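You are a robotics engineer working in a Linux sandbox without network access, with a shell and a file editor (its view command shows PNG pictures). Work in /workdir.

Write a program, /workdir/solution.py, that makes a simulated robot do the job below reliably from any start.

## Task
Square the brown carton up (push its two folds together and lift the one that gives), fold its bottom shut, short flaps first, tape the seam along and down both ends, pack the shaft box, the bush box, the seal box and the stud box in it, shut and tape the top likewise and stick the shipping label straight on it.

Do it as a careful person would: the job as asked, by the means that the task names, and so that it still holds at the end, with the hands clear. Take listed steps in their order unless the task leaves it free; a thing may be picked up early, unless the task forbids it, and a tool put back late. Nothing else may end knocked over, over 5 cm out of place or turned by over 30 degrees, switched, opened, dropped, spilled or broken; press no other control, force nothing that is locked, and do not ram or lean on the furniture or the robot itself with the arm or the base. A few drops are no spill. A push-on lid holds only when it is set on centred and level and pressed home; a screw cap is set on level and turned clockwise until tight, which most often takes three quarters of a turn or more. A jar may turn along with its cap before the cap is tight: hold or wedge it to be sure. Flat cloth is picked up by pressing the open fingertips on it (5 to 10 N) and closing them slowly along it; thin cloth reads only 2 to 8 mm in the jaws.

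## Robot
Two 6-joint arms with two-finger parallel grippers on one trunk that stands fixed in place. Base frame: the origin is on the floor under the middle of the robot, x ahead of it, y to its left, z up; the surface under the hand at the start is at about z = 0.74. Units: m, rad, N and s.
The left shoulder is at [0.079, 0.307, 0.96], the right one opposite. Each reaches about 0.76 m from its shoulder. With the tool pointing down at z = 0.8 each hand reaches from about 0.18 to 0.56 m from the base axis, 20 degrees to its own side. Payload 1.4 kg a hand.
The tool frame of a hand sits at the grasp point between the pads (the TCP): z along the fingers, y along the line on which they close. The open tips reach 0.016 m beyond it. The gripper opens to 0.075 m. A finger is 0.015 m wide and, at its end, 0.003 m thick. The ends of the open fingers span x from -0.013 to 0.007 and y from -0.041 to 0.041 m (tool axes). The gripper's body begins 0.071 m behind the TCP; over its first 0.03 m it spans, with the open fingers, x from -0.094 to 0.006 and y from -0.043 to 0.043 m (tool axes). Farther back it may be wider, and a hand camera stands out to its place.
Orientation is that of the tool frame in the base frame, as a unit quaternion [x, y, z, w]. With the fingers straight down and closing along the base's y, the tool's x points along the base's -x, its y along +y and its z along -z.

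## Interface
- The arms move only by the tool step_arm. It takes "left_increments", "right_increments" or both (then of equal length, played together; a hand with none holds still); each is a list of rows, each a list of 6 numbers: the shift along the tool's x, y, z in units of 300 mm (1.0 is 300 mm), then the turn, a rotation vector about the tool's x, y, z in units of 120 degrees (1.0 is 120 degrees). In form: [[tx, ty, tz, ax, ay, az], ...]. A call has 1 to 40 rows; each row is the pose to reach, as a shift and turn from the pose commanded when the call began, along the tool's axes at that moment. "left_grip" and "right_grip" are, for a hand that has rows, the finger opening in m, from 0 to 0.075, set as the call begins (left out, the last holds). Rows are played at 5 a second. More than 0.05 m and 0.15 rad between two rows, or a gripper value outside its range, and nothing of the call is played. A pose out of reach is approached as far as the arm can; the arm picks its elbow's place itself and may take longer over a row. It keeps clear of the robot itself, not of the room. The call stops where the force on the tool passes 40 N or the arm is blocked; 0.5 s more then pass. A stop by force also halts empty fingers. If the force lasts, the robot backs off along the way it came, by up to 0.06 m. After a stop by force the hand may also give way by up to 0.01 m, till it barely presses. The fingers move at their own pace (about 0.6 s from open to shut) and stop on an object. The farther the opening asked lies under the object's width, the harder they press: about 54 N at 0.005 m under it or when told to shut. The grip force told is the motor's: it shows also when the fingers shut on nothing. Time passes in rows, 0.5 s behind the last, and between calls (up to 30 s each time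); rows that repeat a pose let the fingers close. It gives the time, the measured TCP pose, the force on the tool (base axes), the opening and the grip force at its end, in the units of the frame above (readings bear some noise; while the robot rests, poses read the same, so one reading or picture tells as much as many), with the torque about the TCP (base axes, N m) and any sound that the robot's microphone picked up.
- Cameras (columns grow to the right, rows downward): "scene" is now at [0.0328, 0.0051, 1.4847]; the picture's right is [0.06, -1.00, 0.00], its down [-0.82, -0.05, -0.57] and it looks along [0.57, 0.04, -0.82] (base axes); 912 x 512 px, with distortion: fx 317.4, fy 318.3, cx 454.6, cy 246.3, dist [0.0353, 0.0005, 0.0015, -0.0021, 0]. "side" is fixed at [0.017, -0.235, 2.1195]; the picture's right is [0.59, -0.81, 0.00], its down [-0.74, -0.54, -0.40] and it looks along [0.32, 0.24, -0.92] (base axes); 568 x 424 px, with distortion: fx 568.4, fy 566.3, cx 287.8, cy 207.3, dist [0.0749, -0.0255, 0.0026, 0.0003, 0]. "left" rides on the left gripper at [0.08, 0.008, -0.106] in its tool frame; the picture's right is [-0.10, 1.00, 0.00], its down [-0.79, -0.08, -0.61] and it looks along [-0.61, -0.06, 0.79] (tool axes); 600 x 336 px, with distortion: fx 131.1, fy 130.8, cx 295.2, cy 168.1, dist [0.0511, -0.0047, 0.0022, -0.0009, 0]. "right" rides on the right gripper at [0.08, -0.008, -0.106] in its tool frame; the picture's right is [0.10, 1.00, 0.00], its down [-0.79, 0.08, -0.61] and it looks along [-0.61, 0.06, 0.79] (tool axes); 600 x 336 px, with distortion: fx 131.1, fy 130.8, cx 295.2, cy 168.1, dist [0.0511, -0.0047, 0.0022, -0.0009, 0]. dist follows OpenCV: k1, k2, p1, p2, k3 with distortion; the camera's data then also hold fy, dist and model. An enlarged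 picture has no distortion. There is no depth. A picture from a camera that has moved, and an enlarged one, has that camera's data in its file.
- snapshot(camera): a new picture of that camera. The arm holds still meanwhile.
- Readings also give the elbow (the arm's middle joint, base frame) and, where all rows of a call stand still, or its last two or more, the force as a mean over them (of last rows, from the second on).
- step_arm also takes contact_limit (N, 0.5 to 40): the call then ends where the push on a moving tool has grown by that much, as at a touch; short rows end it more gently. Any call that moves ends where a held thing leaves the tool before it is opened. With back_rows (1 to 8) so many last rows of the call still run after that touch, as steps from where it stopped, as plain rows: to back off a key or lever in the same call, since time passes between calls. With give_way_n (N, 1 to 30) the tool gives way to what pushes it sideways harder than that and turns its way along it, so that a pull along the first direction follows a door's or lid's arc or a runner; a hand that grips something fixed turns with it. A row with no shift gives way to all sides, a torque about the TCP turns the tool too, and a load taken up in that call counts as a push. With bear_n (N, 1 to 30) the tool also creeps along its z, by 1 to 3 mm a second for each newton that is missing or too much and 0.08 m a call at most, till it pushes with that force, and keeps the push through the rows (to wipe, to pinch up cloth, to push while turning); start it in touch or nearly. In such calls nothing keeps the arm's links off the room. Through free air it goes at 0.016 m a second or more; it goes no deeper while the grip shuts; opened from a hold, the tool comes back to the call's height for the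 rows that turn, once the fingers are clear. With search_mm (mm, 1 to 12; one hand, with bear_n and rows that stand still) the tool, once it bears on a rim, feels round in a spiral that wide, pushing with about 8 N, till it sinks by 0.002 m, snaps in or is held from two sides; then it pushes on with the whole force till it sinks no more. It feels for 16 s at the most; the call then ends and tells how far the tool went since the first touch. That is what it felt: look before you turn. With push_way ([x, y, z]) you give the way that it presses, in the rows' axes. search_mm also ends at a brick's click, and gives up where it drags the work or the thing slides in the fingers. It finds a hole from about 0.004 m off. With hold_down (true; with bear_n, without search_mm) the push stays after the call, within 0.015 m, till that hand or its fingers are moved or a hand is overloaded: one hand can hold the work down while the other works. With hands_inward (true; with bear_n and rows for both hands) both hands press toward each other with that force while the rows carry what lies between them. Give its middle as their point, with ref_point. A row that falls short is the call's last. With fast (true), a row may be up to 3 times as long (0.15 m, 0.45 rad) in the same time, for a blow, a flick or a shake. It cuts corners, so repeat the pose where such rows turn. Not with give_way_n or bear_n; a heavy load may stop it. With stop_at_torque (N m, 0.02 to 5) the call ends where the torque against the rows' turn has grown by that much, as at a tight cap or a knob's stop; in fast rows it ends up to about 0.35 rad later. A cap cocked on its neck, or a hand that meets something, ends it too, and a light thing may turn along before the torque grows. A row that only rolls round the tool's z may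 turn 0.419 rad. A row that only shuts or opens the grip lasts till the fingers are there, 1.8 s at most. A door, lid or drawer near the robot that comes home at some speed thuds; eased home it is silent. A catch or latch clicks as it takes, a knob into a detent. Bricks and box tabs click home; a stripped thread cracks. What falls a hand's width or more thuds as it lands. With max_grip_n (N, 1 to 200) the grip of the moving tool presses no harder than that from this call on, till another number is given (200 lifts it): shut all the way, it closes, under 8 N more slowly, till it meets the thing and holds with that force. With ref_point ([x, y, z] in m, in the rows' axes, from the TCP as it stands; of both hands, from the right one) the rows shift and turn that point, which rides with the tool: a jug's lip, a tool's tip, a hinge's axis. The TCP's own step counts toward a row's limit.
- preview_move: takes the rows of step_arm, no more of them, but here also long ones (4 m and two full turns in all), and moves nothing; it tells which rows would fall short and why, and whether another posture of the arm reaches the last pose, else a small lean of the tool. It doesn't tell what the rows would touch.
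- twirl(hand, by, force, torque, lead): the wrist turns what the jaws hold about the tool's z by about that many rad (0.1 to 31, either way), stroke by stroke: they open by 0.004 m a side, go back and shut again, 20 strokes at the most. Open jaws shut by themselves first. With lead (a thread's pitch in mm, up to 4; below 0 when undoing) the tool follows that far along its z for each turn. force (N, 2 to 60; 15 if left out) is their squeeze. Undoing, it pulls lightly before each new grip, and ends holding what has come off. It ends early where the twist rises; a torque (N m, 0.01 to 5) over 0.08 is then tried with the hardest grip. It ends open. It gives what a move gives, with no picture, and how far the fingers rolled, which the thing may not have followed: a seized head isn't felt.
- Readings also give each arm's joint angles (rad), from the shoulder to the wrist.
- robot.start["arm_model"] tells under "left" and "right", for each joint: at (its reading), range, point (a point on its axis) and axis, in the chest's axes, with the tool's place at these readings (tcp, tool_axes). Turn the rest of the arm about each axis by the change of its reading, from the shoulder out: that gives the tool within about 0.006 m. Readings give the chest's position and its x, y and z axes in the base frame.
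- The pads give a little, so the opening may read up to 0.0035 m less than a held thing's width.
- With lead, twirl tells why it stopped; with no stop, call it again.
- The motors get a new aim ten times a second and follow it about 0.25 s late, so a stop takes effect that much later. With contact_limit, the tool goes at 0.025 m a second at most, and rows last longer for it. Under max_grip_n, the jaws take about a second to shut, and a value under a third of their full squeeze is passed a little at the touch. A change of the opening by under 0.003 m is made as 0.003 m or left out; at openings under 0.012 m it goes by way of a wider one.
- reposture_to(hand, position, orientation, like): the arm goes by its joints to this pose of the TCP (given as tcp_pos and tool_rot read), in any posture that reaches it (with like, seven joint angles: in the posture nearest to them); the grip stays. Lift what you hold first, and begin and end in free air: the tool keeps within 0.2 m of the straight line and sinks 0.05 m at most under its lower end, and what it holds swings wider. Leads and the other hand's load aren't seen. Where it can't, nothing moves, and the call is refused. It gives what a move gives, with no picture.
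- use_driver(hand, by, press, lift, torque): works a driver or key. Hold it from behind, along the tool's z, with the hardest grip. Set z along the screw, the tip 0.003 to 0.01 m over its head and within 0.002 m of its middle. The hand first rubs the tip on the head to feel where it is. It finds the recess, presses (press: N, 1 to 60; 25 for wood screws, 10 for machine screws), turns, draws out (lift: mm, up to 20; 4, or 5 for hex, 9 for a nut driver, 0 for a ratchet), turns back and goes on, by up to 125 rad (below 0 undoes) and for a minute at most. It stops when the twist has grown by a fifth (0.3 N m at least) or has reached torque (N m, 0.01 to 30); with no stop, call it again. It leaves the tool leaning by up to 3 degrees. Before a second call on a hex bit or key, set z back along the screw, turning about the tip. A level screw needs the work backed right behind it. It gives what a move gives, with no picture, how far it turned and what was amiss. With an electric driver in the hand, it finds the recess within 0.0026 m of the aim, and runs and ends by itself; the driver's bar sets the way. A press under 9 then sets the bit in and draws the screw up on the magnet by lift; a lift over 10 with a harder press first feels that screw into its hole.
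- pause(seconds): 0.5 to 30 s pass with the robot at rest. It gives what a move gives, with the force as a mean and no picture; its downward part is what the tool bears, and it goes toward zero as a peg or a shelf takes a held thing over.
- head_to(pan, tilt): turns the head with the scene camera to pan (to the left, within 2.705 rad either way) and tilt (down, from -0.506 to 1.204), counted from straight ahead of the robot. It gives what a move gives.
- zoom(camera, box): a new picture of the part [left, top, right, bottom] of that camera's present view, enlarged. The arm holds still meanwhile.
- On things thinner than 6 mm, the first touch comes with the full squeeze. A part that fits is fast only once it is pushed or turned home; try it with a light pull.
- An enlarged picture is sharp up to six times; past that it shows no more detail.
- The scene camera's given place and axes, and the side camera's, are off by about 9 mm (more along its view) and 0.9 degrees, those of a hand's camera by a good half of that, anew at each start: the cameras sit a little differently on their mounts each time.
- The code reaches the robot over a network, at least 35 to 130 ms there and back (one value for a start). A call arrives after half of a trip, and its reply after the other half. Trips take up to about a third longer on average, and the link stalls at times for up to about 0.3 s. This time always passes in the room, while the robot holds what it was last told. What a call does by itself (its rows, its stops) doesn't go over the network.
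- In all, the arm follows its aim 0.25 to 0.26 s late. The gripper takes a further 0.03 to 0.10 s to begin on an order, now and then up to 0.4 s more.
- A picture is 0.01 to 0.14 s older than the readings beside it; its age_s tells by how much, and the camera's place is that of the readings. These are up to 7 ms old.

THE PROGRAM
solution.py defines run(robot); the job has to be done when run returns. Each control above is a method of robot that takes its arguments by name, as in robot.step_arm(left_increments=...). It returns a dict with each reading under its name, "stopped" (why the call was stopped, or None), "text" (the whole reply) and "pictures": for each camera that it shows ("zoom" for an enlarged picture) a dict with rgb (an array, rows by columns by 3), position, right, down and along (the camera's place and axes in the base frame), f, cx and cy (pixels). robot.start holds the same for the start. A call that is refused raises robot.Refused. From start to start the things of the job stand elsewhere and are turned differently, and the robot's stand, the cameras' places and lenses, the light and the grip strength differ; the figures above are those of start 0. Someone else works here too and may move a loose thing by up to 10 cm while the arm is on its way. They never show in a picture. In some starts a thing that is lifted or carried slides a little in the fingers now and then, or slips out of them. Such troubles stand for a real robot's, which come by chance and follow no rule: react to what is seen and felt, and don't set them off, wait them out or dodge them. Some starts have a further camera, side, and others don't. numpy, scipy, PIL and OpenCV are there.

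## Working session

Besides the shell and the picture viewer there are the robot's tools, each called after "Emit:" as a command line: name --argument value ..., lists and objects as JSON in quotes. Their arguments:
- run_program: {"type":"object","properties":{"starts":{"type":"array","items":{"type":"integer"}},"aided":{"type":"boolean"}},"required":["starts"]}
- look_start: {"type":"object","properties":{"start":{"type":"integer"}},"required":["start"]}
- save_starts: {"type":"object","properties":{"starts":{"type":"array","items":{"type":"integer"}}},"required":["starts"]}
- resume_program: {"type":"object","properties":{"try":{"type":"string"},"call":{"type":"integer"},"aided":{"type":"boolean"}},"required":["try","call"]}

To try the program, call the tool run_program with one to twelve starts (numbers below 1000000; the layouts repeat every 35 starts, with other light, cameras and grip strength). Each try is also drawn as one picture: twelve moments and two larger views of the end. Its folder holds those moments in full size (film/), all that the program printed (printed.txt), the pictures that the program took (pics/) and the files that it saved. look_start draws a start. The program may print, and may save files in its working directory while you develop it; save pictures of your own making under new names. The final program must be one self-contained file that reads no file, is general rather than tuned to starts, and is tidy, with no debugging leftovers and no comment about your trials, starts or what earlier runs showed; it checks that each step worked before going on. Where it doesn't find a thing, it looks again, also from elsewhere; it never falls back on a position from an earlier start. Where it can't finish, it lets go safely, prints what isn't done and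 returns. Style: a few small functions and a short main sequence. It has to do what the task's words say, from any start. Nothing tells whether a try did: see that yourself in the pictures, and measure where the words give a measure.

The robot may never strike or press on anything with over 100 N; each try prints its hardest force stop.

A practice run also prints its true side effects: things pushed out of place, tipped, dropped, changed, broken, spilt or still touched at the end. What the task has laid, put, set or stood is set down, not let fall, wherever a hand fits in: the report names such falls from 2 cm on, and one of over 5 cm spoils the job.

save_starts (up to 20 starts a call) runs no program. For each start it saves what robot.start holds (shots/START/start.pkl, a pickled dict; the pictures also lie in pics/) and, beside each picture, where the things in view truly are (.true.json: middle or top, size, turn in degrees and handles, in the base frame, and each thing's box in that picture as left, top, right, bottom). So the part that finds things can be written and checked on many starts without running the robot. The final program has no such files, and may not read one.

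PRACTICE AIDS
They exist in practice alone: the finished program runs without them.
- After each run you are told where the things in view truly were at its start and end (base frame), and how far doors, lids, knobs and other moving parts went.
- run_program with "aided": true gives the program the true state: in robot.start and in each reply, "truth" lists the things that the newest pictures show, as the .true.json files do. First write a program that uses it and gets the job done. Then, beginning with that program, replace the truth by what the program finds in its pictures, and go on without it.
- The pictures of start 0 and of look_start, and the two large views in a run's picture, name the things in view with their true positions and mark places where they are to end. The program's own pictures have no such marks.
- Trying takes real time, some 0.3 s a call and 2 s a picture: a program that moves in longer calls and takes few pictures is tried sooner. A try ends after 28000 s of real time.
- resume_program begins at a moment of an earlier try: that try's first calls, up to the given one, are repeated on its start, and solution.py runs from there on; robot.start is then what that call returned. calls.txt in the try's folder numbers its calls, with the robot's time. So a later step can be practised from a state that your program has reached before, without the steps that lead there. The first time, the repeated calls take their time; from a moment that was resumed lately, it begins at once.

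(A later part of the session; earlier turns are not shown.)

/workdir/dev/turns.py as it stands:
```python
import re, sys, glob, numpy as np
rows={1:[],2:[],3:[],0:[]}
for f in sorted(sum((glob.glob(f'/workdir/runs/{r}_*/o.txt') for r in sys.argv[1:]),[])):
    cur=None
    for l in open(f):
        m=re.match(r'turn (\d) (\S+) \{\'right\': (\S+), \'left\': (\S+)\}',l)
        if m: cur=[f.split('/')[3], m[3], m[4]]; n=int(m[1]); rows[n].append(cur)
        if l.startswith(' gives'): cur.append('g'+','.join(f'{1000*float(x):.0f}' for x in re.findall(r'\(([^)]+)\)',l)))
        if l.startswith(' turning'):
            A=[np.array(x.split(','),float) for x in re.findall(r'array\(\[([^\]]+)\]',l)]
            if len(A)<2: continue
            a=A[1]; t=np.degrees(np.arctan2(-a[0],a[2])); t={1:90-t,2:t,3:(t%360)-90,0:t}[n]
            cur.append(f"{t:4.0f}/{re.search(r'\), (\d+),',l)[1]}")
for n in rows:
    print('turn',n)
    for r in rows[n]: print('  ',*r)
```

```bash
cd /workdir; cat src/a_kin.py; cat dev/dry.py; cat dev/ed.py; cat dev/tr.sh
```

```text
"""Squares a flat carton, tapes its bottom, packs four boxes, tapes its top and labels it."""
import re
from collections import namedtuple
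from functools import partial

import cv2
import numpy as np
from scipy import ndimage
from scipy.optimize import least_squares
from scipy.spatial.transform import Rotation

# ---------------------------------------------------------------- geometry

X, Y, Z = np.eye(3)
TABLE = 0.74
HANDS = ('left', 'right')
SIGN = {'left': 1, 'right': -1}


class Trouble(Exception):
    """A step did not work."""


class Slipped(Trouble):
    """A thing has left the jaws."""

    def __init__(self, name):
        super().__init__(f'the {name} slipped from the fingers')
        self.name = name


def unit(v):
    return np.asarray(v, float) / np.linalg.norm(v)


def turn(axis, degrees):
    return Rotation.from_rotvec(np.radians(degrees) * unit(axis)).as_matrix()


def pose(p=(0, 0, 0), R=np.eye(3)):
    T = np.eye(4)
    T[:3, :3], T[:3, 3] = R, p
    return T


def flat(x, y, yaw, z=TABLE):
    return pose([x, y, z], turn(Z, yaw))


def yaw_of(T):
    return np.degrees(np.arctan2(T[1, 0], T[0, 0]))


def wrap(degrees, period=360):
    return (degrees + period / 2) % period - period / 2


def put(T, points):
    return np.asarray(points, float) @ T[:3, :3].T + T[:3, 3]


def moved(T, shift):
    return pose(T[:3, 3] + shift, T[:3, :3])


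def backed(T, distance):
    return moved(T, -distance * T[:3, 2])


def axes(z, x):
    z = unit(z)
    x = unit(x - np.dot(x, z) * z)
    return np.column_stack([x, np.cross(z, x), z])


def aim(azimuth, lean=0, side=0, roll=0):
    """Tool pointing down, then leant toward the azimuth, with the camera on the other side, and toward its left."""
    return turn(Z, azimuth) @ turn(X, side) @ turn(Y, -lean) @ axes(-Z, -X) @ turn(Z, roll)


def tip(p, R):
    """Tool pose with the fingertips at p."""
    return pose(np.asarray(p, float) - 0.016 * R[:, 2], R)


def tip_of(T):
    return put(T, 0.016 * Z)


def gap(A, B):
    return np.linalg.norm(A[:3, 3] - B[:3, 3]), Rotation.from_matrix(A[:3, :3].T @ B[:3, :3]).magnitude()


def near(A, B, distance, degrees):
    return gap(A, B)[0] < distance and gap(A, B)[1] < np.radians(degrees)


def between(A, B, s):
    step = Rotation.from_matrix(A[:3, :3].T @ B[:3, :3]).as_rotvec()
    return pose(A[:3, 3] + s * (B[:3, 3] - A[:3, 3]), A[:3, :3] @ Rotation.from_rotvec(s * step).as_matrix())


# ---------------------------------------------------------------- the arms

LOW = np.array([-1.9, -1.536, 0.51, -1.536, -1.536, -2.059])
HIGH = np.array([1.9, 2.059, 3.054, 1.536, 1.536, 2.059])
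STIFFNESS = np.array([80., 80, 80, 10, 10, 10])
UPPER, FORE, CRANK, WRIST, PALM = 0.264, 0.2522, 0.2402, 0.0739, np.array([0.044, 0, 0.1664])


def shoulder(hand):
    return np.array([0.06, 0.3 * SIGN[hand], 0.96])


def joints(hand, T):
    """Joint angles for a tool pose; out of reach, those of the stretched arm."""
    p = put(T, -PALM) - shoulder(hand)
    yaw = np.arctan2(p[1], p[0])
    x, _, z = (turn(Z, -np.degrees(yaw)) @ T[:3, :3]).T
    pitch = (np.arctan2(z[0], z[2]) + 0.5) % (2 * np.pi) - 0.5
    r, h = np.hypot(p[0], p[1]) - 0.02 - WRIST * np.sin(pitch), p[2] - WRIST * np.cos(pitch)
    c = np.clip((r * r + h * h - UPPER ** 2 - FORE ** 2) / (2 * UPPER * FORE), -1, 1)
    lift = np.arctan2(r, h) - np.arctan2(FORE * np.sqrt(1 - c * c), UPPER + FORE * c)
    elbow = np.arccos(c) + CRANK
    x0 = np.array([np.cos(pitch), 0, -np.sin(pitch)])
    roll = np.arctan2(np.cross(x0, x) @ z, x0 @ x)
    return np.array([yaw, lift, elbow, pitch - lift - elbow, np.arcsin(np.clip(z[1], -1, 1)), roll])


def margin(hand, poses):
    """Least distance of the joints from their limits over these poses."""
    q = np.array([joints(hand, T) for T in np.reshape(poses, (-1, 4, 4))])
    return min((q - LOW).min(), (HIGH - q).min())


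def chain(hand, q):
    """Shoulder, elbow, both wrist points and the wrist's motor, and the tool pose, for rows of joint angles."""
    yaw, lift, elbow, pitch, swing, roll = np.atleast_2d(q).T
    out = np.column_stack([np.cos(yaw), np.sin(yaw), 0 * yaw])
    points = [shoulder(hand) + 0.02 * out]
    for length, a in ((UPPER, lift), (FORE, lift + elbow - CRANK), (WRIST, lift + elbow + pitch),
                      (0.056, lift + elbow + pitch - np.pi / 2)):
        points.append(points[-1] + length * (np.sin(a)[:, None] * out + np.cos(a)[:, None] * Z))
    R = (Rotation.from_euler('ZYX', np.column_stack([yaw, lift + elbow + pitch, -swing]))
         * Rotation.from_rotvec(roll[:, None] * Z)).as_matrix()
    T = np.tile(np.eye(4), (len(yaw), 1, 1))
    T[:, :3, :3], T[:, :3, 3] = R, points[3] + R @ PALM
    return np.stack(points, 1), T


def tool(hand, q):
    return chain(hand, q)[1][0]


def within(hand, T):
    """The pose T or, where a joint would pass its limit, the nearest one that has the fingertips in the same place."""
    def miss(q):
        S = tool(hand, q)
        return np.r_[30 * (tip_of(S) - tip_of(T)), Rotation.from_matrix(S[:3, :3].T @ T[:3, :3]).as_rotvec()]

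    if margin(hand, T) > 0.015:
        return T
    return tool(hand, least_squares(miss, np.clip(joints(hand, T), LOW + 0.03, HIGH - 0.03), bounds=(LOW + 0.02, HIGH - 0.02), max_nfev=20).x)


def jacobian(hand, q, point):
    T = chain(hand, np.vstack([q, q + 1e-5 * np.eye(6)]))[1]
    places = (T @ np.linalg.inv(T[0]) @ np.r_[point, 1])[:, :3]
    return (places[1:] - places[0]).T / 1e-5


def lead_for(hand, T, force, point=None):
    """How far the commands of the soft joints must lead for the hand to push with this force."""
    return jacobian(hand, joints(hand, T), tip_of(T) if point is None else point).T @ force / STIFFNESS


def force_of(hand, T, lead, point=None):
    weight = np.array([1, 1, 1, 3, 3, 3.])
    J = jacobian(hand, joints(hand, T), tip_of(T) if point is None else point)
    return np.linalg.lstsq(J.T * weight[:, None], STIFFNESS * lead * weight, rcond=None)[0]


def leading(hand, T, lead):
    """The command that is ahead of T by this lead, but not so far that the arm counts as blocked."""
    q = joints(hand, T)
    return tool(hand, np.clip(q + lead * min(1, 0.115 / (gap(tool(hand, q + lead), T)[0] + 1e-9)), LOW + 0.02, HIGH - 0.02))


def pushing(hand, T, force):
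    """The command under which the hand stands at T and pushes with this force."""
    T = within(hand, T)
    return leading(hand, T, lead_for(hand, T, force))


# ---------------------------------------------------------------- keeping clear

def rod(a, b, radius, count):
    """Balls (x, y, z, radius) in a row."""
    return np.c_[np.linspace(a, b, count), np.full(count, radius)]


def hand_balls(opening):
    balls = [rod([x, -0.027, -0.084], [x, 0.027, -0.084], 0.017, 3) for x in (-0.01, -0.044, -0.078)]
    balls += [rod([-0.044, 0, -0.12], [-0.044, 0, -0.15], 0.032, 2), rod([0.01, 0, -0.128], [0.06, 0, -0.125], 0.009, 4),
              rod([0.09, 0, -0.123], [0.09, 0, -0.123], 0.025, 1)]
    for side in (1, -1):
        near, far = side * (opening / 2 + 0.002), side * (opening / 2 + 0.011)
        balls += [rod([0, near, 0.011], [-0.002, far, -0.06], 0.005, 6),
                  rod([-0.004, near, 0.011], [-0.079, far, -0.063], 0.005, 7)]
    return np.vstack(balls)


def arm_balls(hand, q, riding):
    """Balls of the arm and of all that rides with its tool, for rows of joint angles."""
    points, T = chain(hand, q)
    parts = []
    for link, radius, shares in ((0, 0.045, (0.4, 0.6, 0.8, 1)), (1, 0.04, (0.15, 0.3, 0.45, 0.6, 0.75, 0.9)), (2, 0.038, (0, 0.5, 1)),
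                                 (3, 0.033, (1,))):
        for s in shares:
            parts.append(np.c_[points[:, link] + s * (points[:, link + 1] - points[:, link]), np.full(len(T), radius)])
    carried = np.einsum('nij,bj->nbi', T[:, :3, :3], riding[:, :3]) + T[:, None, :3, 3]
    radii = np.broadcast_to(riding[:, 3:], carried.shape[:2] + (1,))
    return np.concatenate([np.stack(parts, 1), np.concatenate([carried, radii], 2)], 1)


def block(T, low, high):
    """An obstacle that spans from low to high in the frame T."""
    return T @ pose(np.add(low, high) / 2), np.subtract(high, low) / 2


def clearance(balls, blocks, others=None):
    """Least free distance of each row of balls."""
    least = np.full(len(balls), 1.0)
    for T, half in blocks:
        d = np.abs((balls[..., :3] - T[:3, 3]) @ T[:3, :3]) - half
        d = np.linalg.norm(np.maximum(d, 0), axis=-1) + np.minimum(d.max(-1), 0) - balls[..., 3]
        least = np.minimum(least, d.min(1))
    if others is not None:
        a, b = balls[..., :3], others[:, :3]
        d = np.sqrt(np.abs((a * a).sum(-1)[..., None] + (b * b).sum(-1) - 2 * a @ b.T))
        least = np.minimum(least, (d - balls[..., 3:] - others[:, 3]).min((1, 2)))
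    return least


BODY = [block(pose(), [-0.07, -0.41, 0.8], [0.175, 0.41, 0.89]), block(pose(), [-0.07, -0.04, 0.8], [0.01, 0.04, 1.5])]
LEVER = np.array([0.45, 0.45, 0.35, 0.25, 0.2, 0.12])


def route(start, goal, clear):
    """Joint angles to pass from start to goal; clear tells the free distance for rows of them."""
    ends = np.array([start, goal])
    at_ends, room = clear(ends) - 0.002, 0.03

    def length(a, b):
        return np.linalg.norm((a - b) * LEVER, axis=-1)

    def free(a, b):
        q = np.linspace(a, b, int(length(a, b) / 0.012) + 2)
        return (clear(q) >= np.minimum(room, (at_ends + 0.1 * length(q[:, None], ends)).min(1))).all()

    if free(start, goal):
        return [goal]
    chance = np.random.default_rng(0)
    trees = [[[start]], [[goal]]]
    for n in range(4000):
        room = 0.03 - 0.006 * (n // 900)
        mine, other = trees[n % 2], trees[1 - n % 2]
        spread = chance.choice([0.03, 0.07, 0.15])
        q = np.clip(chance.choice(ends + np.outer([1, -1], goal - start) * chance.random() ** 2 / 2)
                    + chance.normal(0, spread, 6) / LEVER / 1.5, LOW + 0.08, HIGH - 0.08)
        branch = min(mine, key=lambda b: length(b[-1], q))
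        if not free(branch[-1], q):
            continue
        mine.append(branch + [q])
        facing = min(other, key=lambda b: length(b[-1], q))
        if free(q, facing[-1]):
            return shortened((mine[-1] + facing[::-1])[::1 - 2 * (n % 2)], free)[1:]
    log('no way', start, goal, at_ends)
    raise Trouble('the arm found no free way')


def shortened(path, free):
    for _ in range(3):
        path = [path[0]] + [q for a, b in zip(path, path[1:]) for q in np.linspace(a, b, 4)[1:]]
        kept, i = [path[0]], 0
        while i < len(path) - 1:
            i = next((k for k in range(len(path) - 1, i + 1, -1) if free(path[i], path[k])), i + 1)
            kept.append(path[i])
        path = kept[::-1]
    return path[::-1]
"""dry.py [noise] layouts... : runs the job on an ideal robot and reports reach and clearance."""
import sys, time, traceback, inspect
exec(open('/workdir/dev/lib.py').read())
exec('def true_tube' + open('/workdir/dev/aid.py').read().split('def true_tube')[1].split('def true_pose')[0])
def true_pose(x): return flat(*x['centre'][:2], x['yaw'], x['foot_top_z'][0])
def show(T): return f'({T[0,3]:.2f},{T[1,3]:.2f},{yaw_of(T):.0f})'
LAY = pickle.load(open('/workdir/dev/layouts.pk', 'rb'))
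class Robot:
    def __init__(s, start):
        s.start = start; s.T = {h: pose(start[h + '_tcp_pos'], Rotation.from_quat(start[h + '_tool_rot']).as_matrix()) for h in HANDS}
        s.open = {h: 0.075 for h in HANDS}; s.t = 0; s.width = 0; s.worst = {}; s.cpu = time.process_time()
    def reply(s):
        r = {'stopped': None, 'time': s.t}
        for h in HANDS: r.update({h + '_tcp_pos': s.T[h][:3, 3], h + '_tool_rot': Rotation.from_matrix(s.T[h][:3, :3]).as_quat(), h + '_opening': s.open[h]})
        return r
    def flag(s, what, v):
        who = [f.function for f in inspect.stack(0)[2:9] if f.function not in ('call', 'play', 'move', 'step_arm', 'track', 'shift', '<lambda>', 'grip', 'wrapped')][:2]
        k = (what, '<'.join(who)); s.worst[k] = min(v, s.worst.get(k, 9))
    def step_arm(s, **a):
        rows = {}
        for h in HANDS:
            if h + '_grip' in a: s.open[h] = max(a[h + '_grip'], s.width if a[h + '_grip'] == 0 else 0)
            if h + '_increments' not in a: continue
            inc = np.array(a[h + '_increments']); P = [s.T[h] @ pose(r[:3] * 0.3, Rotation.from_rotvec(r[3:] * np.radians(120)).as_matrix()) for r in inc]
            if any(d > 0.05 or g > 0.15 for d, g in map(gap, [s.T[h]] + P, P)): s.flag('STEP', -1)
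            rows[h] = P; s.T[h] = P[-1]; n = len(P)
        balls = {}
        for h in HANDS:
            q = np.array([joints(h, T) for T in rows.get(h, [s.T[h]])]); balls[h] = arm_balls(h, q, s.rig.riding(h, s.open[h]))
            if h not in rows: continue
            m = np.minimum(q - LOW, HIGH - q).min(0)
            if m.min() < -0.03: s.flag(f'{h[0]} joint{m.argmin() + 1}', m.min())
            for name, bl in [('body', BODY)] + list(s.rig.blocks.items()):
                if name in ('carton', 'table') or name == s.target: continue
                c = clearance(balls[h], bl).min()
                if c < (-0.006 if name == 'body' else -0.002): s.flag(f'{h[0]} {name}', c)
        c = min(clearance(balls['left'][min(i, len(balls['left']) - 1)][None], [], balls['right'][min(i, len(balls['right']) - 1)])[0] for i in range(0, n, 2))
        if c < 0.005: s.flag('arms', c)
        s.t += n / 5 + 0.6; return s.reply()
    def pause(s, seconds): s.t += seconds; return s.reply()
    def head_to(s, **a): s.t += 1; return s.reply()
def jitter(T, d, a): return pose(T[:3, 3] + NOISE * np.r_[RNG.uniform(-d, d, 2), 0], turn(Z, NOISE * RNG.uniform(-a, a)) @ T[:3, :3])
def find(rig, name): return note(rig, name, rig.places[name])
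def has_moved(rig, hand, name): return False
def find_carton(rig, shape=None): shape = shape or rig.shape; rig.skew = 0; rig.flaps = find_flaps(rig, None, shape.split()[0]); return note(rig, 'carton', rig.places['carton'], shape)
def find_held_carton(rig, shape): return find_carton(rig, shape)
def is_taped(rig, end): find_carton(rig, end + ' shut'); return True
def has_turned(*a): return True
def label_waits(*a): return True
def is_packed(*a): return True
def taped_share(*a): return 1
def find_laid_label(rig, P): return P
def find_tube(rig): return note_tube(rig, rig.places['carton'], rig.shear)
def true_shear(rig): return rig.shear
def find_roller(*a): return None
def find_packed(*a): pass
def find_flaps(rig, C, end): return dict(rig.__dict__.setdefault('bent', {}).get(end, dict(left=0, right=0, far=0, near=0)))
def _bent(rig, on, spans, *a):
    who = inspect.stack(0)[2]; end = who.frame.f_locals['end']; a = find_flaps(rig, None, end)
    a.update(dict(far=50, near=50) if 'long' in who.function else dict(left=90, right=90, near=27 * (end == 'top'))); rig.bent[end] = a
def turn_report(*a): pass
def tape_shot(*a): pass
def flaps(*a): pass
def truth(*a): pass
Rig.anchor = lambda s, h: s.adrift.discard(h)
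Rig.allows = lambda *a: True
def span(rig): rig.sp = getattr(rig, 'sp', 0.1) - 0.002; return rig.sp
def roller_report(*a): return ''
def find_label(rig): return rig.places['label']
def find_held_label(rig, P): return P
def wrap_fn(name, before=None, after=None):
    f = globals()[name]
    def wrapped(rig, *a, **k):
        if before: before(rig, *a)
        r = f(rig, *a, **k)
        if after: after(rig, *a)
        return r
    globals()[name] = wrapped
def _p(rig, hand, name, grasp, width, *a): rig.robot.width = width; rig.robot.target = name; rig.robot.count[name] = rig.robot.count.get(name, 0) + 1
wrap_fn('pick', _p, lambda rig, *a: setattr(rig.robot, 'width', 0))
wrap_fn('tape_right_end', lambda rig, *a: setattr(Rig, 'heard', property(lambda s: 'rip snap', lambda s, v: None)))
def _d(rig, start, goal, *a):
    rig.robot.count['drag'] = rig.robot.count.get('drag', 0) + 1; rig.places['carton'] = jitter(goal, 0.015, 3)
wrap_fn('drag', None, _d)
wrap_fn('turn_over', None, lambda rig, *a: rig.places.update(carton=jitter(rig.places['carton'], 0.008, 3)))
wrap_fn('bend', None, _bent)
Stroke.touch = lambda s, *a: s.roll(*a)
wrap_fn('crack_open', None, lambda rig, *a: setattr(rig, 'shear', 45))
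wrap_fn('lift_fold', None, lambda rig, C, angles: setattr(rig, 'shear', min(90, angles[-1])))
wrap_fn('fold_short_flaps', None, lambda rig, *a: rig.places.update(carton=jitter(rig.places['carton'], 0.015, 3)))
if 'slide_box' in globals():
    def _s(rig, name, place, *a): os.environ.get('V') and print(' slide', name, show(rig.places[name]), show(place)); rig.robot.count['slide'] = rig.robot.count.get('slide', 0) + 1; note(rig, name, jitter(place, 0.01, 8))
    wrap_fn('slide_box', lambda rig, name, *a: setattr(rig.robot, 'target', name), _s)
wrap_fn('swing_poses_', None) if 0 else 0
wrap_fn('swing_to', lambda rig, *a: rig.robot.count.update(swing=rig.robot.count.get('swing', 0) + 1))
wrap_fn('take_label', lambda rig, *a: setattr(rig.robot, 'target', 'feeder'))
def setup(s):
    start = pickle.load(open(f'/workdir/shots/{s}/start.pkl', 'rb')); robot = Robot(start); rig = robot.rig = Rig(robot); robot.target = None; robot.count = {}
    t = {k.replace('brown carton ', ''): v for k, v in LAY[s].items()}
    fs = glob.glob(f'/workdir/runs/064_start{s}/data.pk')
    if fs: T, d = pickle.load(open(fs[0], 'rb')); t.update({k.replace('brown carton ', ''): v for k, v in T.items()})
    near, right, left, foot, a, b = TABLES2[s]
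    if s not in (0, 1, 2, 3, 4, 5, 7, 8, 10, 12, 13, 14, 19, 21, 23, 24, 25, 26, 34): right = left - 1.29; a, b = TABLES[s][4:] if s in TABLES else (-0.22, 0.22)
    if s == 18: foot, a, b = 0.656, -0.146, 0.274
    rig.table = block(pose(), [near, right, -2], [near + 0.7, left, 0]); rig.blocks['table'] = [block(pose(), [near - 0.02, right, 0.6], [1.2, left, TABLE])]
    rig.blocks['leaflet'] = [block(pose([foot - 0.005, 0, TABLE], turn(Y, 12)), [0, a - 0.01, 0], [0.12, b + 0.01, 0.29])]
    lb = t['shipping label']; rig.places['label'] = flat(*lb['centre'][:2], lb['yaw'] + 90, 0.815); note(rig, 'feeder', flat(*lb['centre'][:2], lb['yaw'] + 90) @ pose([0.026, 0, 0]))
    f = true_tube(t); note_tube(rig, flat(*f['c'][:2], np.degrees(np.arctan2(-f['l'][0], f['l'][1]))) @ pose([0, 0.087, 0]), 0)
    rig.places['gun home'] = note(rig, 'gun', true_pose(t['red tape gun']) if 'red tape gun' in t else flat(lb['centre'][0] + 0.05, lb['centre'][1] + 0.17, 0))
    for b in BOXES: note(rig, b, true_pose(t[b]))
    rig.retire(); rig.shear = 0
    return rig
TABLES, TABLES2 = (pickle.load(open(f'/workdir/dev/tables{k}.pk', 'rb')) for k in ('', '2'))
import os
log = lambda *a: (a[0] == 'no way' or a[0] == 'left in the way' and a[1] or a[0] == 'label plan' and print(*a[:4], a[-1], end=' | ')) and print(*a)
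if os.environ.get('NOLEAD'): STIFFNESS = STIFFNESS * 1000
if __name__ == '__main__':
    NOISE = float(sys.argv[1]); last = int(sys.argv[2])
    for s in map(int, sys.argv[3:]) if sys.argv[3:] else range(35):
        RNG = np.random.default_rng(s); t0 = time.process_time(); rig = setup(s); err = ''
        for i, (name, step) in list(enumerate(STEPS))[1:last + 1]:
            rig.robot.target = None
            try: step(rig)
            except Trouble as e: err = f'FAIL {i} {e} @' + '<'.join(f.name for f in traceback.extract_tb(e.__traceback__)[::-1][:4] if f.name != 'wrapped'); break
        R = rig.robot
        print(s, f't {R.t:.0f} cpu {time.process_time() - t0:.0f}', {k[:4]: v for k, v in R.count.items()}, *(show(rig.places[k]) for k in ('squaring', 'station', 'bench', 'bottom taping') if k in rig.places), err,
              '; '.join(f'{k[0]} {v:.3f} {k[1]}' for k, v in R.worst.items()), flush=True)
K, B, T, S, J = (f'/workdir/src/{n}.py' for n in ('a_kin', 'b_rig', 'c_things', 'd_see', 'e_job'))
def sub(f, a, b):
    s = open(f).read(); assert s.count(a) == 1, (a, s.count(a)); open(f, 'w').write(s.replace(a, b))
def cut(f, start, stop, new=''):
    s = open(f).read(); assert s.count(start) == 1, (start, s.count(start)); i = s.index(start); k = s.index(stop, i + len(start)) if stop else len(s)
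    open(f, 'w').write(s[:i] + new + s[k:])
#!/bin/bash
# tr.sh RUN START FROM TO
awk -v a=$3 -v b=$4 '$1>=a && $1<=b' /workdir/runs/$1_start$2/t.txt | sed -E 's/<_run_code//; s/<_run_module_as_main//; s/bend_long_flaps/BL/; s/fold_long_flaps/FL/; s/fold_short_flaps/FS/; s/square_up/SQ/; s/, /,/g; s/insist<//; s/ +$//' | cut -c1-${5:-170}
```

```bash
cd /workdir; python3 dev/turns.py 083 084 | head -120; ls runs | tail -40
```

```text
turn 1
   083_start63 -90 -45 g6,4    1/92   50/92   88/92   90/91
   083_start67 -90 -60 g0,-0   -1/92   48/89   87/87   90/88
   083_start71 -90 -45 g6,6    1/90   50/93   81/94   90/93
   083_start72 -75 -60 g2,2    1/90   50/90   89/90   90/90
   083_start73 -75 -60 g-1,-1    0/91   49/90   88/88   90/88
   083_start78 -90 -45 g3,4    1/90   50/94   84/93   90/93
   083_start80 -90 -60 g-3,-1   -1/92   49/86   88/84   88/84
   083_start86 -60 -60 g4,5    1/91   50/91   86/91   88/90
   083_start87 -90 -45 g1,2    0/92   49/91   83/88   87/88
   083_start90 -75 -60 g1,0    0/91   48/91   35/80   33/78
   083_start90 -75 -60 g-1,-0    1/91   50/91   89/91   90/91
   083_start93 -90 -60 g3,2    0/92   46/88   87/87   90/87
   084_start105 -90 -60 g3,2    0/93   13/90   38/86    4/76
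   084_start105 -90 -60 g2,1    1/92   42/90   79/88   89/87
   084_start109 -75 -60 g4,4    0/90    2/88   14/84    3/84
   084_start109 -75 -60 g5,3    1/89   29/90   19/88    3/88
   084_start109 -60 -60 g4,4    1/89   49/90   28/88    5/88
   084_start111 -75 -60 g-3,-5    0/91   49/88   91/87   90/88
   084_start112 -75 -60 g1,-2    0/92   49/91   91/91   90/90
   084_start117 -75 -60 g-3,-9    1/92   50/92   89/90   90/89
   084_start120 -90 -45 g-0,-2   -1/92   49/89   88/86   90/86
   084_start123 -75 -60 g3,4    1/90   50/90   88/91   90/91
   084_start126 -75 -60 g5,4    1/92   49/94   81/93   90/93
   084_start131 -90 -60 g-2,-1    1/91   51/89   92/88   90/89
   084_start139 -90 -60 g-1,-4   -1/90   48/85   85/83   88/83
   084_start87 -90 -45 g2,1    0/91   49/92   71/87   80/88
   084_start93 -90 -45 g2,3    0/92   49/89   88/86   90/86
turn 2
   083_start67 -90 -45 g-0,0   -0/88   73/88  112/88  109/88
   083_start71 -90 -45 g4,5    1/88   52/88   90/88   90/88
   083_start72 -75 -60 g3,1    7/90   59/90   99/90   90/90
   083_start73 -75 -60 g-0,-0    1/88   51/88   88/88   87/88
   083_start78 -90 -60 g3,4   14/88   64/88   92/88   90/88
   083_start86 -90 -45 g3,5   13/88   62/88  102/88   90/88
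   083_start90 -90 -60 g2,-2   11/88   63/88  103/88   90/88
   084_start105 -90 -60 g2,3    5/88  103/88  138/88  140/88
   084_start111 -90 -45 g-3,-5    1/88   49/88   89/88   87/88
   084_start112 -75 -60 g0,-0    1/88   52/88   91/88   88/88
   084_start117 -75 -60 g-6,-8    1/88   50/88   83/88   90/88
   084_start120 -90 -45 g-1,-1    3/88   75/88  114/88  112/88
   084_start123 -90 -60 g3,6    2/88   51/88   91/88   91/88
   084_start126 -75 -60 g4,6    2/88   52/88   92/88   90/88
   084_start131 -90 -60 g-1,-2   -0/88   52/88   89/88   89/88
   084_start87 -90 -45 g0,3    0/88   51/88   92/88   90/88
   084_start93 -90 -45 g2,2   -0/88   83/88  110/88  107/88
turn 3
   083_start67 -90 -75 g-0,0    0/88   49/88   89/88   90/88
   083_start71 -75 -75 g3,4    0/88   49/88   88/88   88/88
   083_start72 -75 -75 g4,1    1/90   52/90   92/90   91/90
   083_start73 -75 -75 g0,-2   -1/88   47/88   87/88   86/88
   083_start78 -75 -75 g2,4    0/88   47/88   87/88   89/88
   083_start86 -75 -75 g4,4    1/88   49/88   90/88   89/88
   083_start90 -75 -75 g-0,-1    0/88   49/88   89/88   90/88
   084_start105 -75 -60 g5,0   90/88  127/88  167/88  180/88
   084_start111 -75 -75 g-3,-5    0/88   45/88   84/88   90/88
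   084_start112 -75 -75 g0,-0  -12/88   33/88   72/88   85/88
   084_start117 -75 -75 g-7,-8    0/88   43/88   77/88   90/88
   084_start120 -75 -60 g11,3   85/88  106/88  100/88   90/88
   084_start123 -75 -75 g4,4    0/88   49/88   89/88   89/88
   084_start126 -75 -75 g4,5    0/88   49/88   89/88   89/88
   084_start131 -90 -75 g-2,-2   -1/88   49/88   88/88   89/88
   084_start87 -90 -75 g2,1    0/88   50/88   91/88   90/88
   084_start93 -60 -60 g4,1   90/88  139/88  177/88  179/88
turn 0
   084_start139 -90 -90
   084_start139 -90 -90
   084_start139 -90 -90
081_start47
081_start48
081_start53
081_start56
081_start61
081_start69
082_start0
082_start12
082_start14
082_start15
082_start31
082_start32
082_start53
082_start6
082_start9
082_start98
083_start63
083_start67
083_start71
083_start72
083_start73
083_start78
083_start80
083_start84
083_start86
083_start87
083_start90
083_start93
084_start105
084_start109
084_start111
084_start112
084_start117
084_start120
084_start123
084_start126
084_start131
084_start139
084_start87
084_start93
```

```bash
cd /workdir; cat dev/cases.py; cat dev/vl.py; cat dev/lib.py; cat /tmp/s23.py; cat /tmp/l1.py
```

```text
import pickle, sys, glob
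from PIL import Image
def cases(run):
    out = []
    with open(f'/workdir/runs/{run}/cases.pk', 'rb') as f:
        while True:
            try: out.append(pickle.load(f))
            except EOFError: return out
if __name__ == '__main__':
    files = []
    for a in sys.argv[1:]:
        run, calls = a.split(':')
        for c in cases(run):
            if str(c[1]) in calls.split(',') or c[0] in calls.split(','):
                fn = f'/tmp/c_{run}_{c[1]}.png'; Image.fromarray(c[2]['rgb']).save(fn); files.append(fn)
    print(' '.join(files))
import sys; sys.path.insert(0,'/workdir/dev')
exec(open('/workdir/dev/lib.py').read())
exec('def true_tube' + open('/workdir/dev/aid.py').read().split('def true_tube')[1].split('def need')[0])
from cases import cases
import os, time
class Replay(Rig):
    """gives a stored picture for any look"""
    def __init__(s):
        s.blocks={}; s.places={}; s.holds={}; s.load={h:NOTHING for h in HANDS}; s.mount=np.eye(4); s.grey=np.zeros(3); s.now={}; s.head=(0,1.05); s.missed={}
    def use(s,c):
        s.c=c; s.hands=c[4]
        for h in HANDS: s.now[h+'_opening']=c[4][h][1]
        s.load['right']=balls_of('gun',np.linalg.inv(TAPING_GRASP)) if 0.018<c[4]['right'][1]<0.026 else NOTHING
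    def at(s,h): return s.hands[h][0]
    def call(s,name,**k): return {'pictures':{'scene':s.c[2],'zoom':s.c[2]}}
    def retire(s,*a): raise Trouble('retire')
def draw(view,rgb,faces,col=(255,0,0),seen=True):
    P=edge_pieces(faces); ok=in_sight(view,P,faces) if seen else np.ones(len(P),bool); im=np.ascontiguousarray(rgb).copy()
    for a,b in view.pixels(P[ok]): cv2.line(im,tuple(np.int32(a*16)),tuple(np.int32(b*16)),col,1,cv2.LINE_AA,4)
    return im
def sheet(ims,cols,scale,fn='/workdir/v/a.png'):
    ims=[cv2.resize(i,None,fx=scale,fy=scale,interpolation=cv2.INTER_AREA) for i in ims]; h=max(i.shape[0] for i in ims); w=max(i.shape[1] for i in ims)
    S=np.zeros((h*-(-len(ims)//cols),w*cols,3),np.uint8)
    for k,i in enumerate(ims): S[k//cols*h:k//cols*h+i.shape[0],k%cols*w:k%cols*w+i.shape[1]]=i
    Image.fromarray(S).save(fn)
def text(im,s): return cv2.putText(np.ascontiguousarray(im),s,(5,28),0,0.9,(255,255,0),2)
RUNS=[d.split('/')[3] for d in sorted(glob.glob('/workdir/runs/*/cases.pk')) if int(d.split('/')[3][:3])>=76]
def keep_match(*a): global LAST; LAST=a; return ''
log=lambda *a: None
def true_pose(x): return flat(*x['centre'][:2], x['yaw'])
def grey_of(pic):
    v=View(pic); L=np.log(cv2.GaussianBlur(np.float32(pic['rgb']),(0,0),1.1)+2); T=np.dstack([0*L[...,0],-np.diff(L)])
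    return np.median(T[v.cover(face([0.05,-0.15,0.89],0.08*X,0.3*Y)[None])],0)
def truth_of(c):
    """(looks name, true pose) of a case"""
    n,t=c[0],c[3]
    if n in BOXES: return n,true_pose(t[n])
    if n=='gun': return n,true_pose(t['red tape gun'])
    if n=='feeder': x=t['shipping label']; return 'label',flat(*x['centre'][:2],x['yaw']+90,0.815)
    if n in ('flat','lying','shear','tipped') or n.split()[0] in CREASE:
        f=true_tube(t); C=flat(*f['c'][:2],np.degrees(np.arctan2(-f['l'][0],f['l'][1])))
        if n.split()[0] in CREASE: return n if 'shut' in n else n.split()[0],C
        return 'tipped' if n=='tipped' else 'tube',C@pose([0,0.087*np.cos(np.radians(f['s'])),0])
    return None,None
def keep_plate(*a): global PL; PL=a
def ground_error(pic,A,B):
    """how far points seen through mount A land from where mount B has them"""
    a,b=View(pic,A),View(pic,B); P=np.array([[.45,0,.74],[.45,0,.93],[.6,.45,.77],[.3,.4,.77],[.45,-.3,.77],[.35,-.5,.81]])
    d=((P-b.eye[:3,3])@b.eye[:3,:3])@a.eye[:3,:3].T; Q=a.eye[:3,3]+d*((P[:,2]-a.eye[2,3])/d[:,2])[:,None]; return (Q-P)[:,:2]*1000
def calibrated(run):
    cs=cases(run); s=int(run[9:]); rig=Replay(); c=[c for c in cs if c[0]=='head 0 1.05'][0]; rig.wide=c[2]; balance(rig)
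    rig.use(c)
    rig.views=[head_view(rig,[c for c in cs if c[0]=='head 0 1.2'][0][2]),head_view(rig,c[2])]; calibrate(rig,rig.views); return rig,cs
class Robot0:
    def __init__(s,st): s.start=st
import glob, json, pickle, sys
import numpy as np
from PIL import Image
for f in sorted(glob.glob('/workdir/src/*.py')):
    if 'e_job' in f and 'survey' not in globals(): survey=None
    exec(open(f).read())
np.set_printoptions(precision=3, suppress=True, linewidth=200)
log=print
def pic(f):
    c=json.load(open(f[:-4]+'.json')); c['rgb']=np.array(Image.open(f).convert('RGB')); return c
class Fake(Rig):
    def __init__(s):
        s.blocks={}; s.places={}; s.load={h:np.zeros((0,4)) for h in HANDS}; s.now={'left_opening':0.075,'right_opening':0.075}
import sys; L=list(map(int,sys.argv[1:])); sys.argv=['x']
src=open('/workdir/dev/dry.py').read().split("if __name__")[0]; exec(src)
NOISE=0; RNG=np.random.default_rng(0)
for s in L:
    rig=setup(s); ready_gun(rig); t=time.process_time(); choose_places(rig); C=rig.places['station']
    a=(standing_room(rig, C, 0.137), 0.01 + 0.1 * pinch_hold('bottom', 1, [(C, 0)])[0], short_flap_room(rig, C, 'bottom'), *(turn_plan(rig, n, C, C, tuple(BOXES))[0] for n in (1, 2, 3)))
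    print(s, *(show(rig.places[k]) for k in ('squaring', 'station', 'bench', 'bottom taping')), np.round(a,4), round(rate_bench(rig,rig.places['bench']),4), round(rate_squaring(rig,rig.places['squaring'],C),4), round(time.process_time()-t), flush=True)
exec(open('/workdir/dev/vl.py').read().replace(".split('def need')[0]", ".split('def true_pose')[0]"))
cs = cases('083_start78'); ims=[]
for c in cs:
    if c[0]=='fit label' and c[1] in (812,860):
        rig=Replay(); rig.use(c); rig.mount, rig.grey = c[6]
        v=head_view(rig,c[2]); v.eye[2,3]+=TABLE-0.815
        s=LOOKS['label'].signs(v); f=placed(label_shape,c[5][0])
        ins=v.cover(f); print(c[1], v.shows('white')[ins].mean(), (s[ins]>0).mean(), (s[ins]<0).mean(), v.hidden[ins].mean(), np.median(v.tones[ins],0))
        ims+=[draw(v,c[2]['rgb'],f,seen=False), np.uint8(np.dstack([s<0,s>0,v.hidden])*255)]
sheet(ims,2,0.6)
# white shares in all label fits
import glob
for run in sorted(d.split('/')[3] for d in glob.glob('/workdir/runs/083*/cases.pk')):
    out=[]
    for c in cases(run):
        if c[0]=='fit label':
            rig=Replay(); rig.use(c); rig.mount, rig.grey = c[6]; v=head_view(rig,c[2]); onfeeder=c[5][0][1]<-0.2; v.eye[2,3]+=TABLE-(0.815 if onfeeder else 0.847)
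            ins=v.cover(placed(label_shape,c[5][0])); s=LOOKS['label'].signs(v)
            out.append(f"{c[1]}{'F' if onfeeder else 'C'} q{c[5][1]:.2f} w{(v.shows('white')&ins).sum()/(ins&~v.hidden).sum():.2f} s{(s[ins]>0).sum()/(ins&~v.hidden).sum():.2f}")
    print(run,*out,sep=' | ')
```

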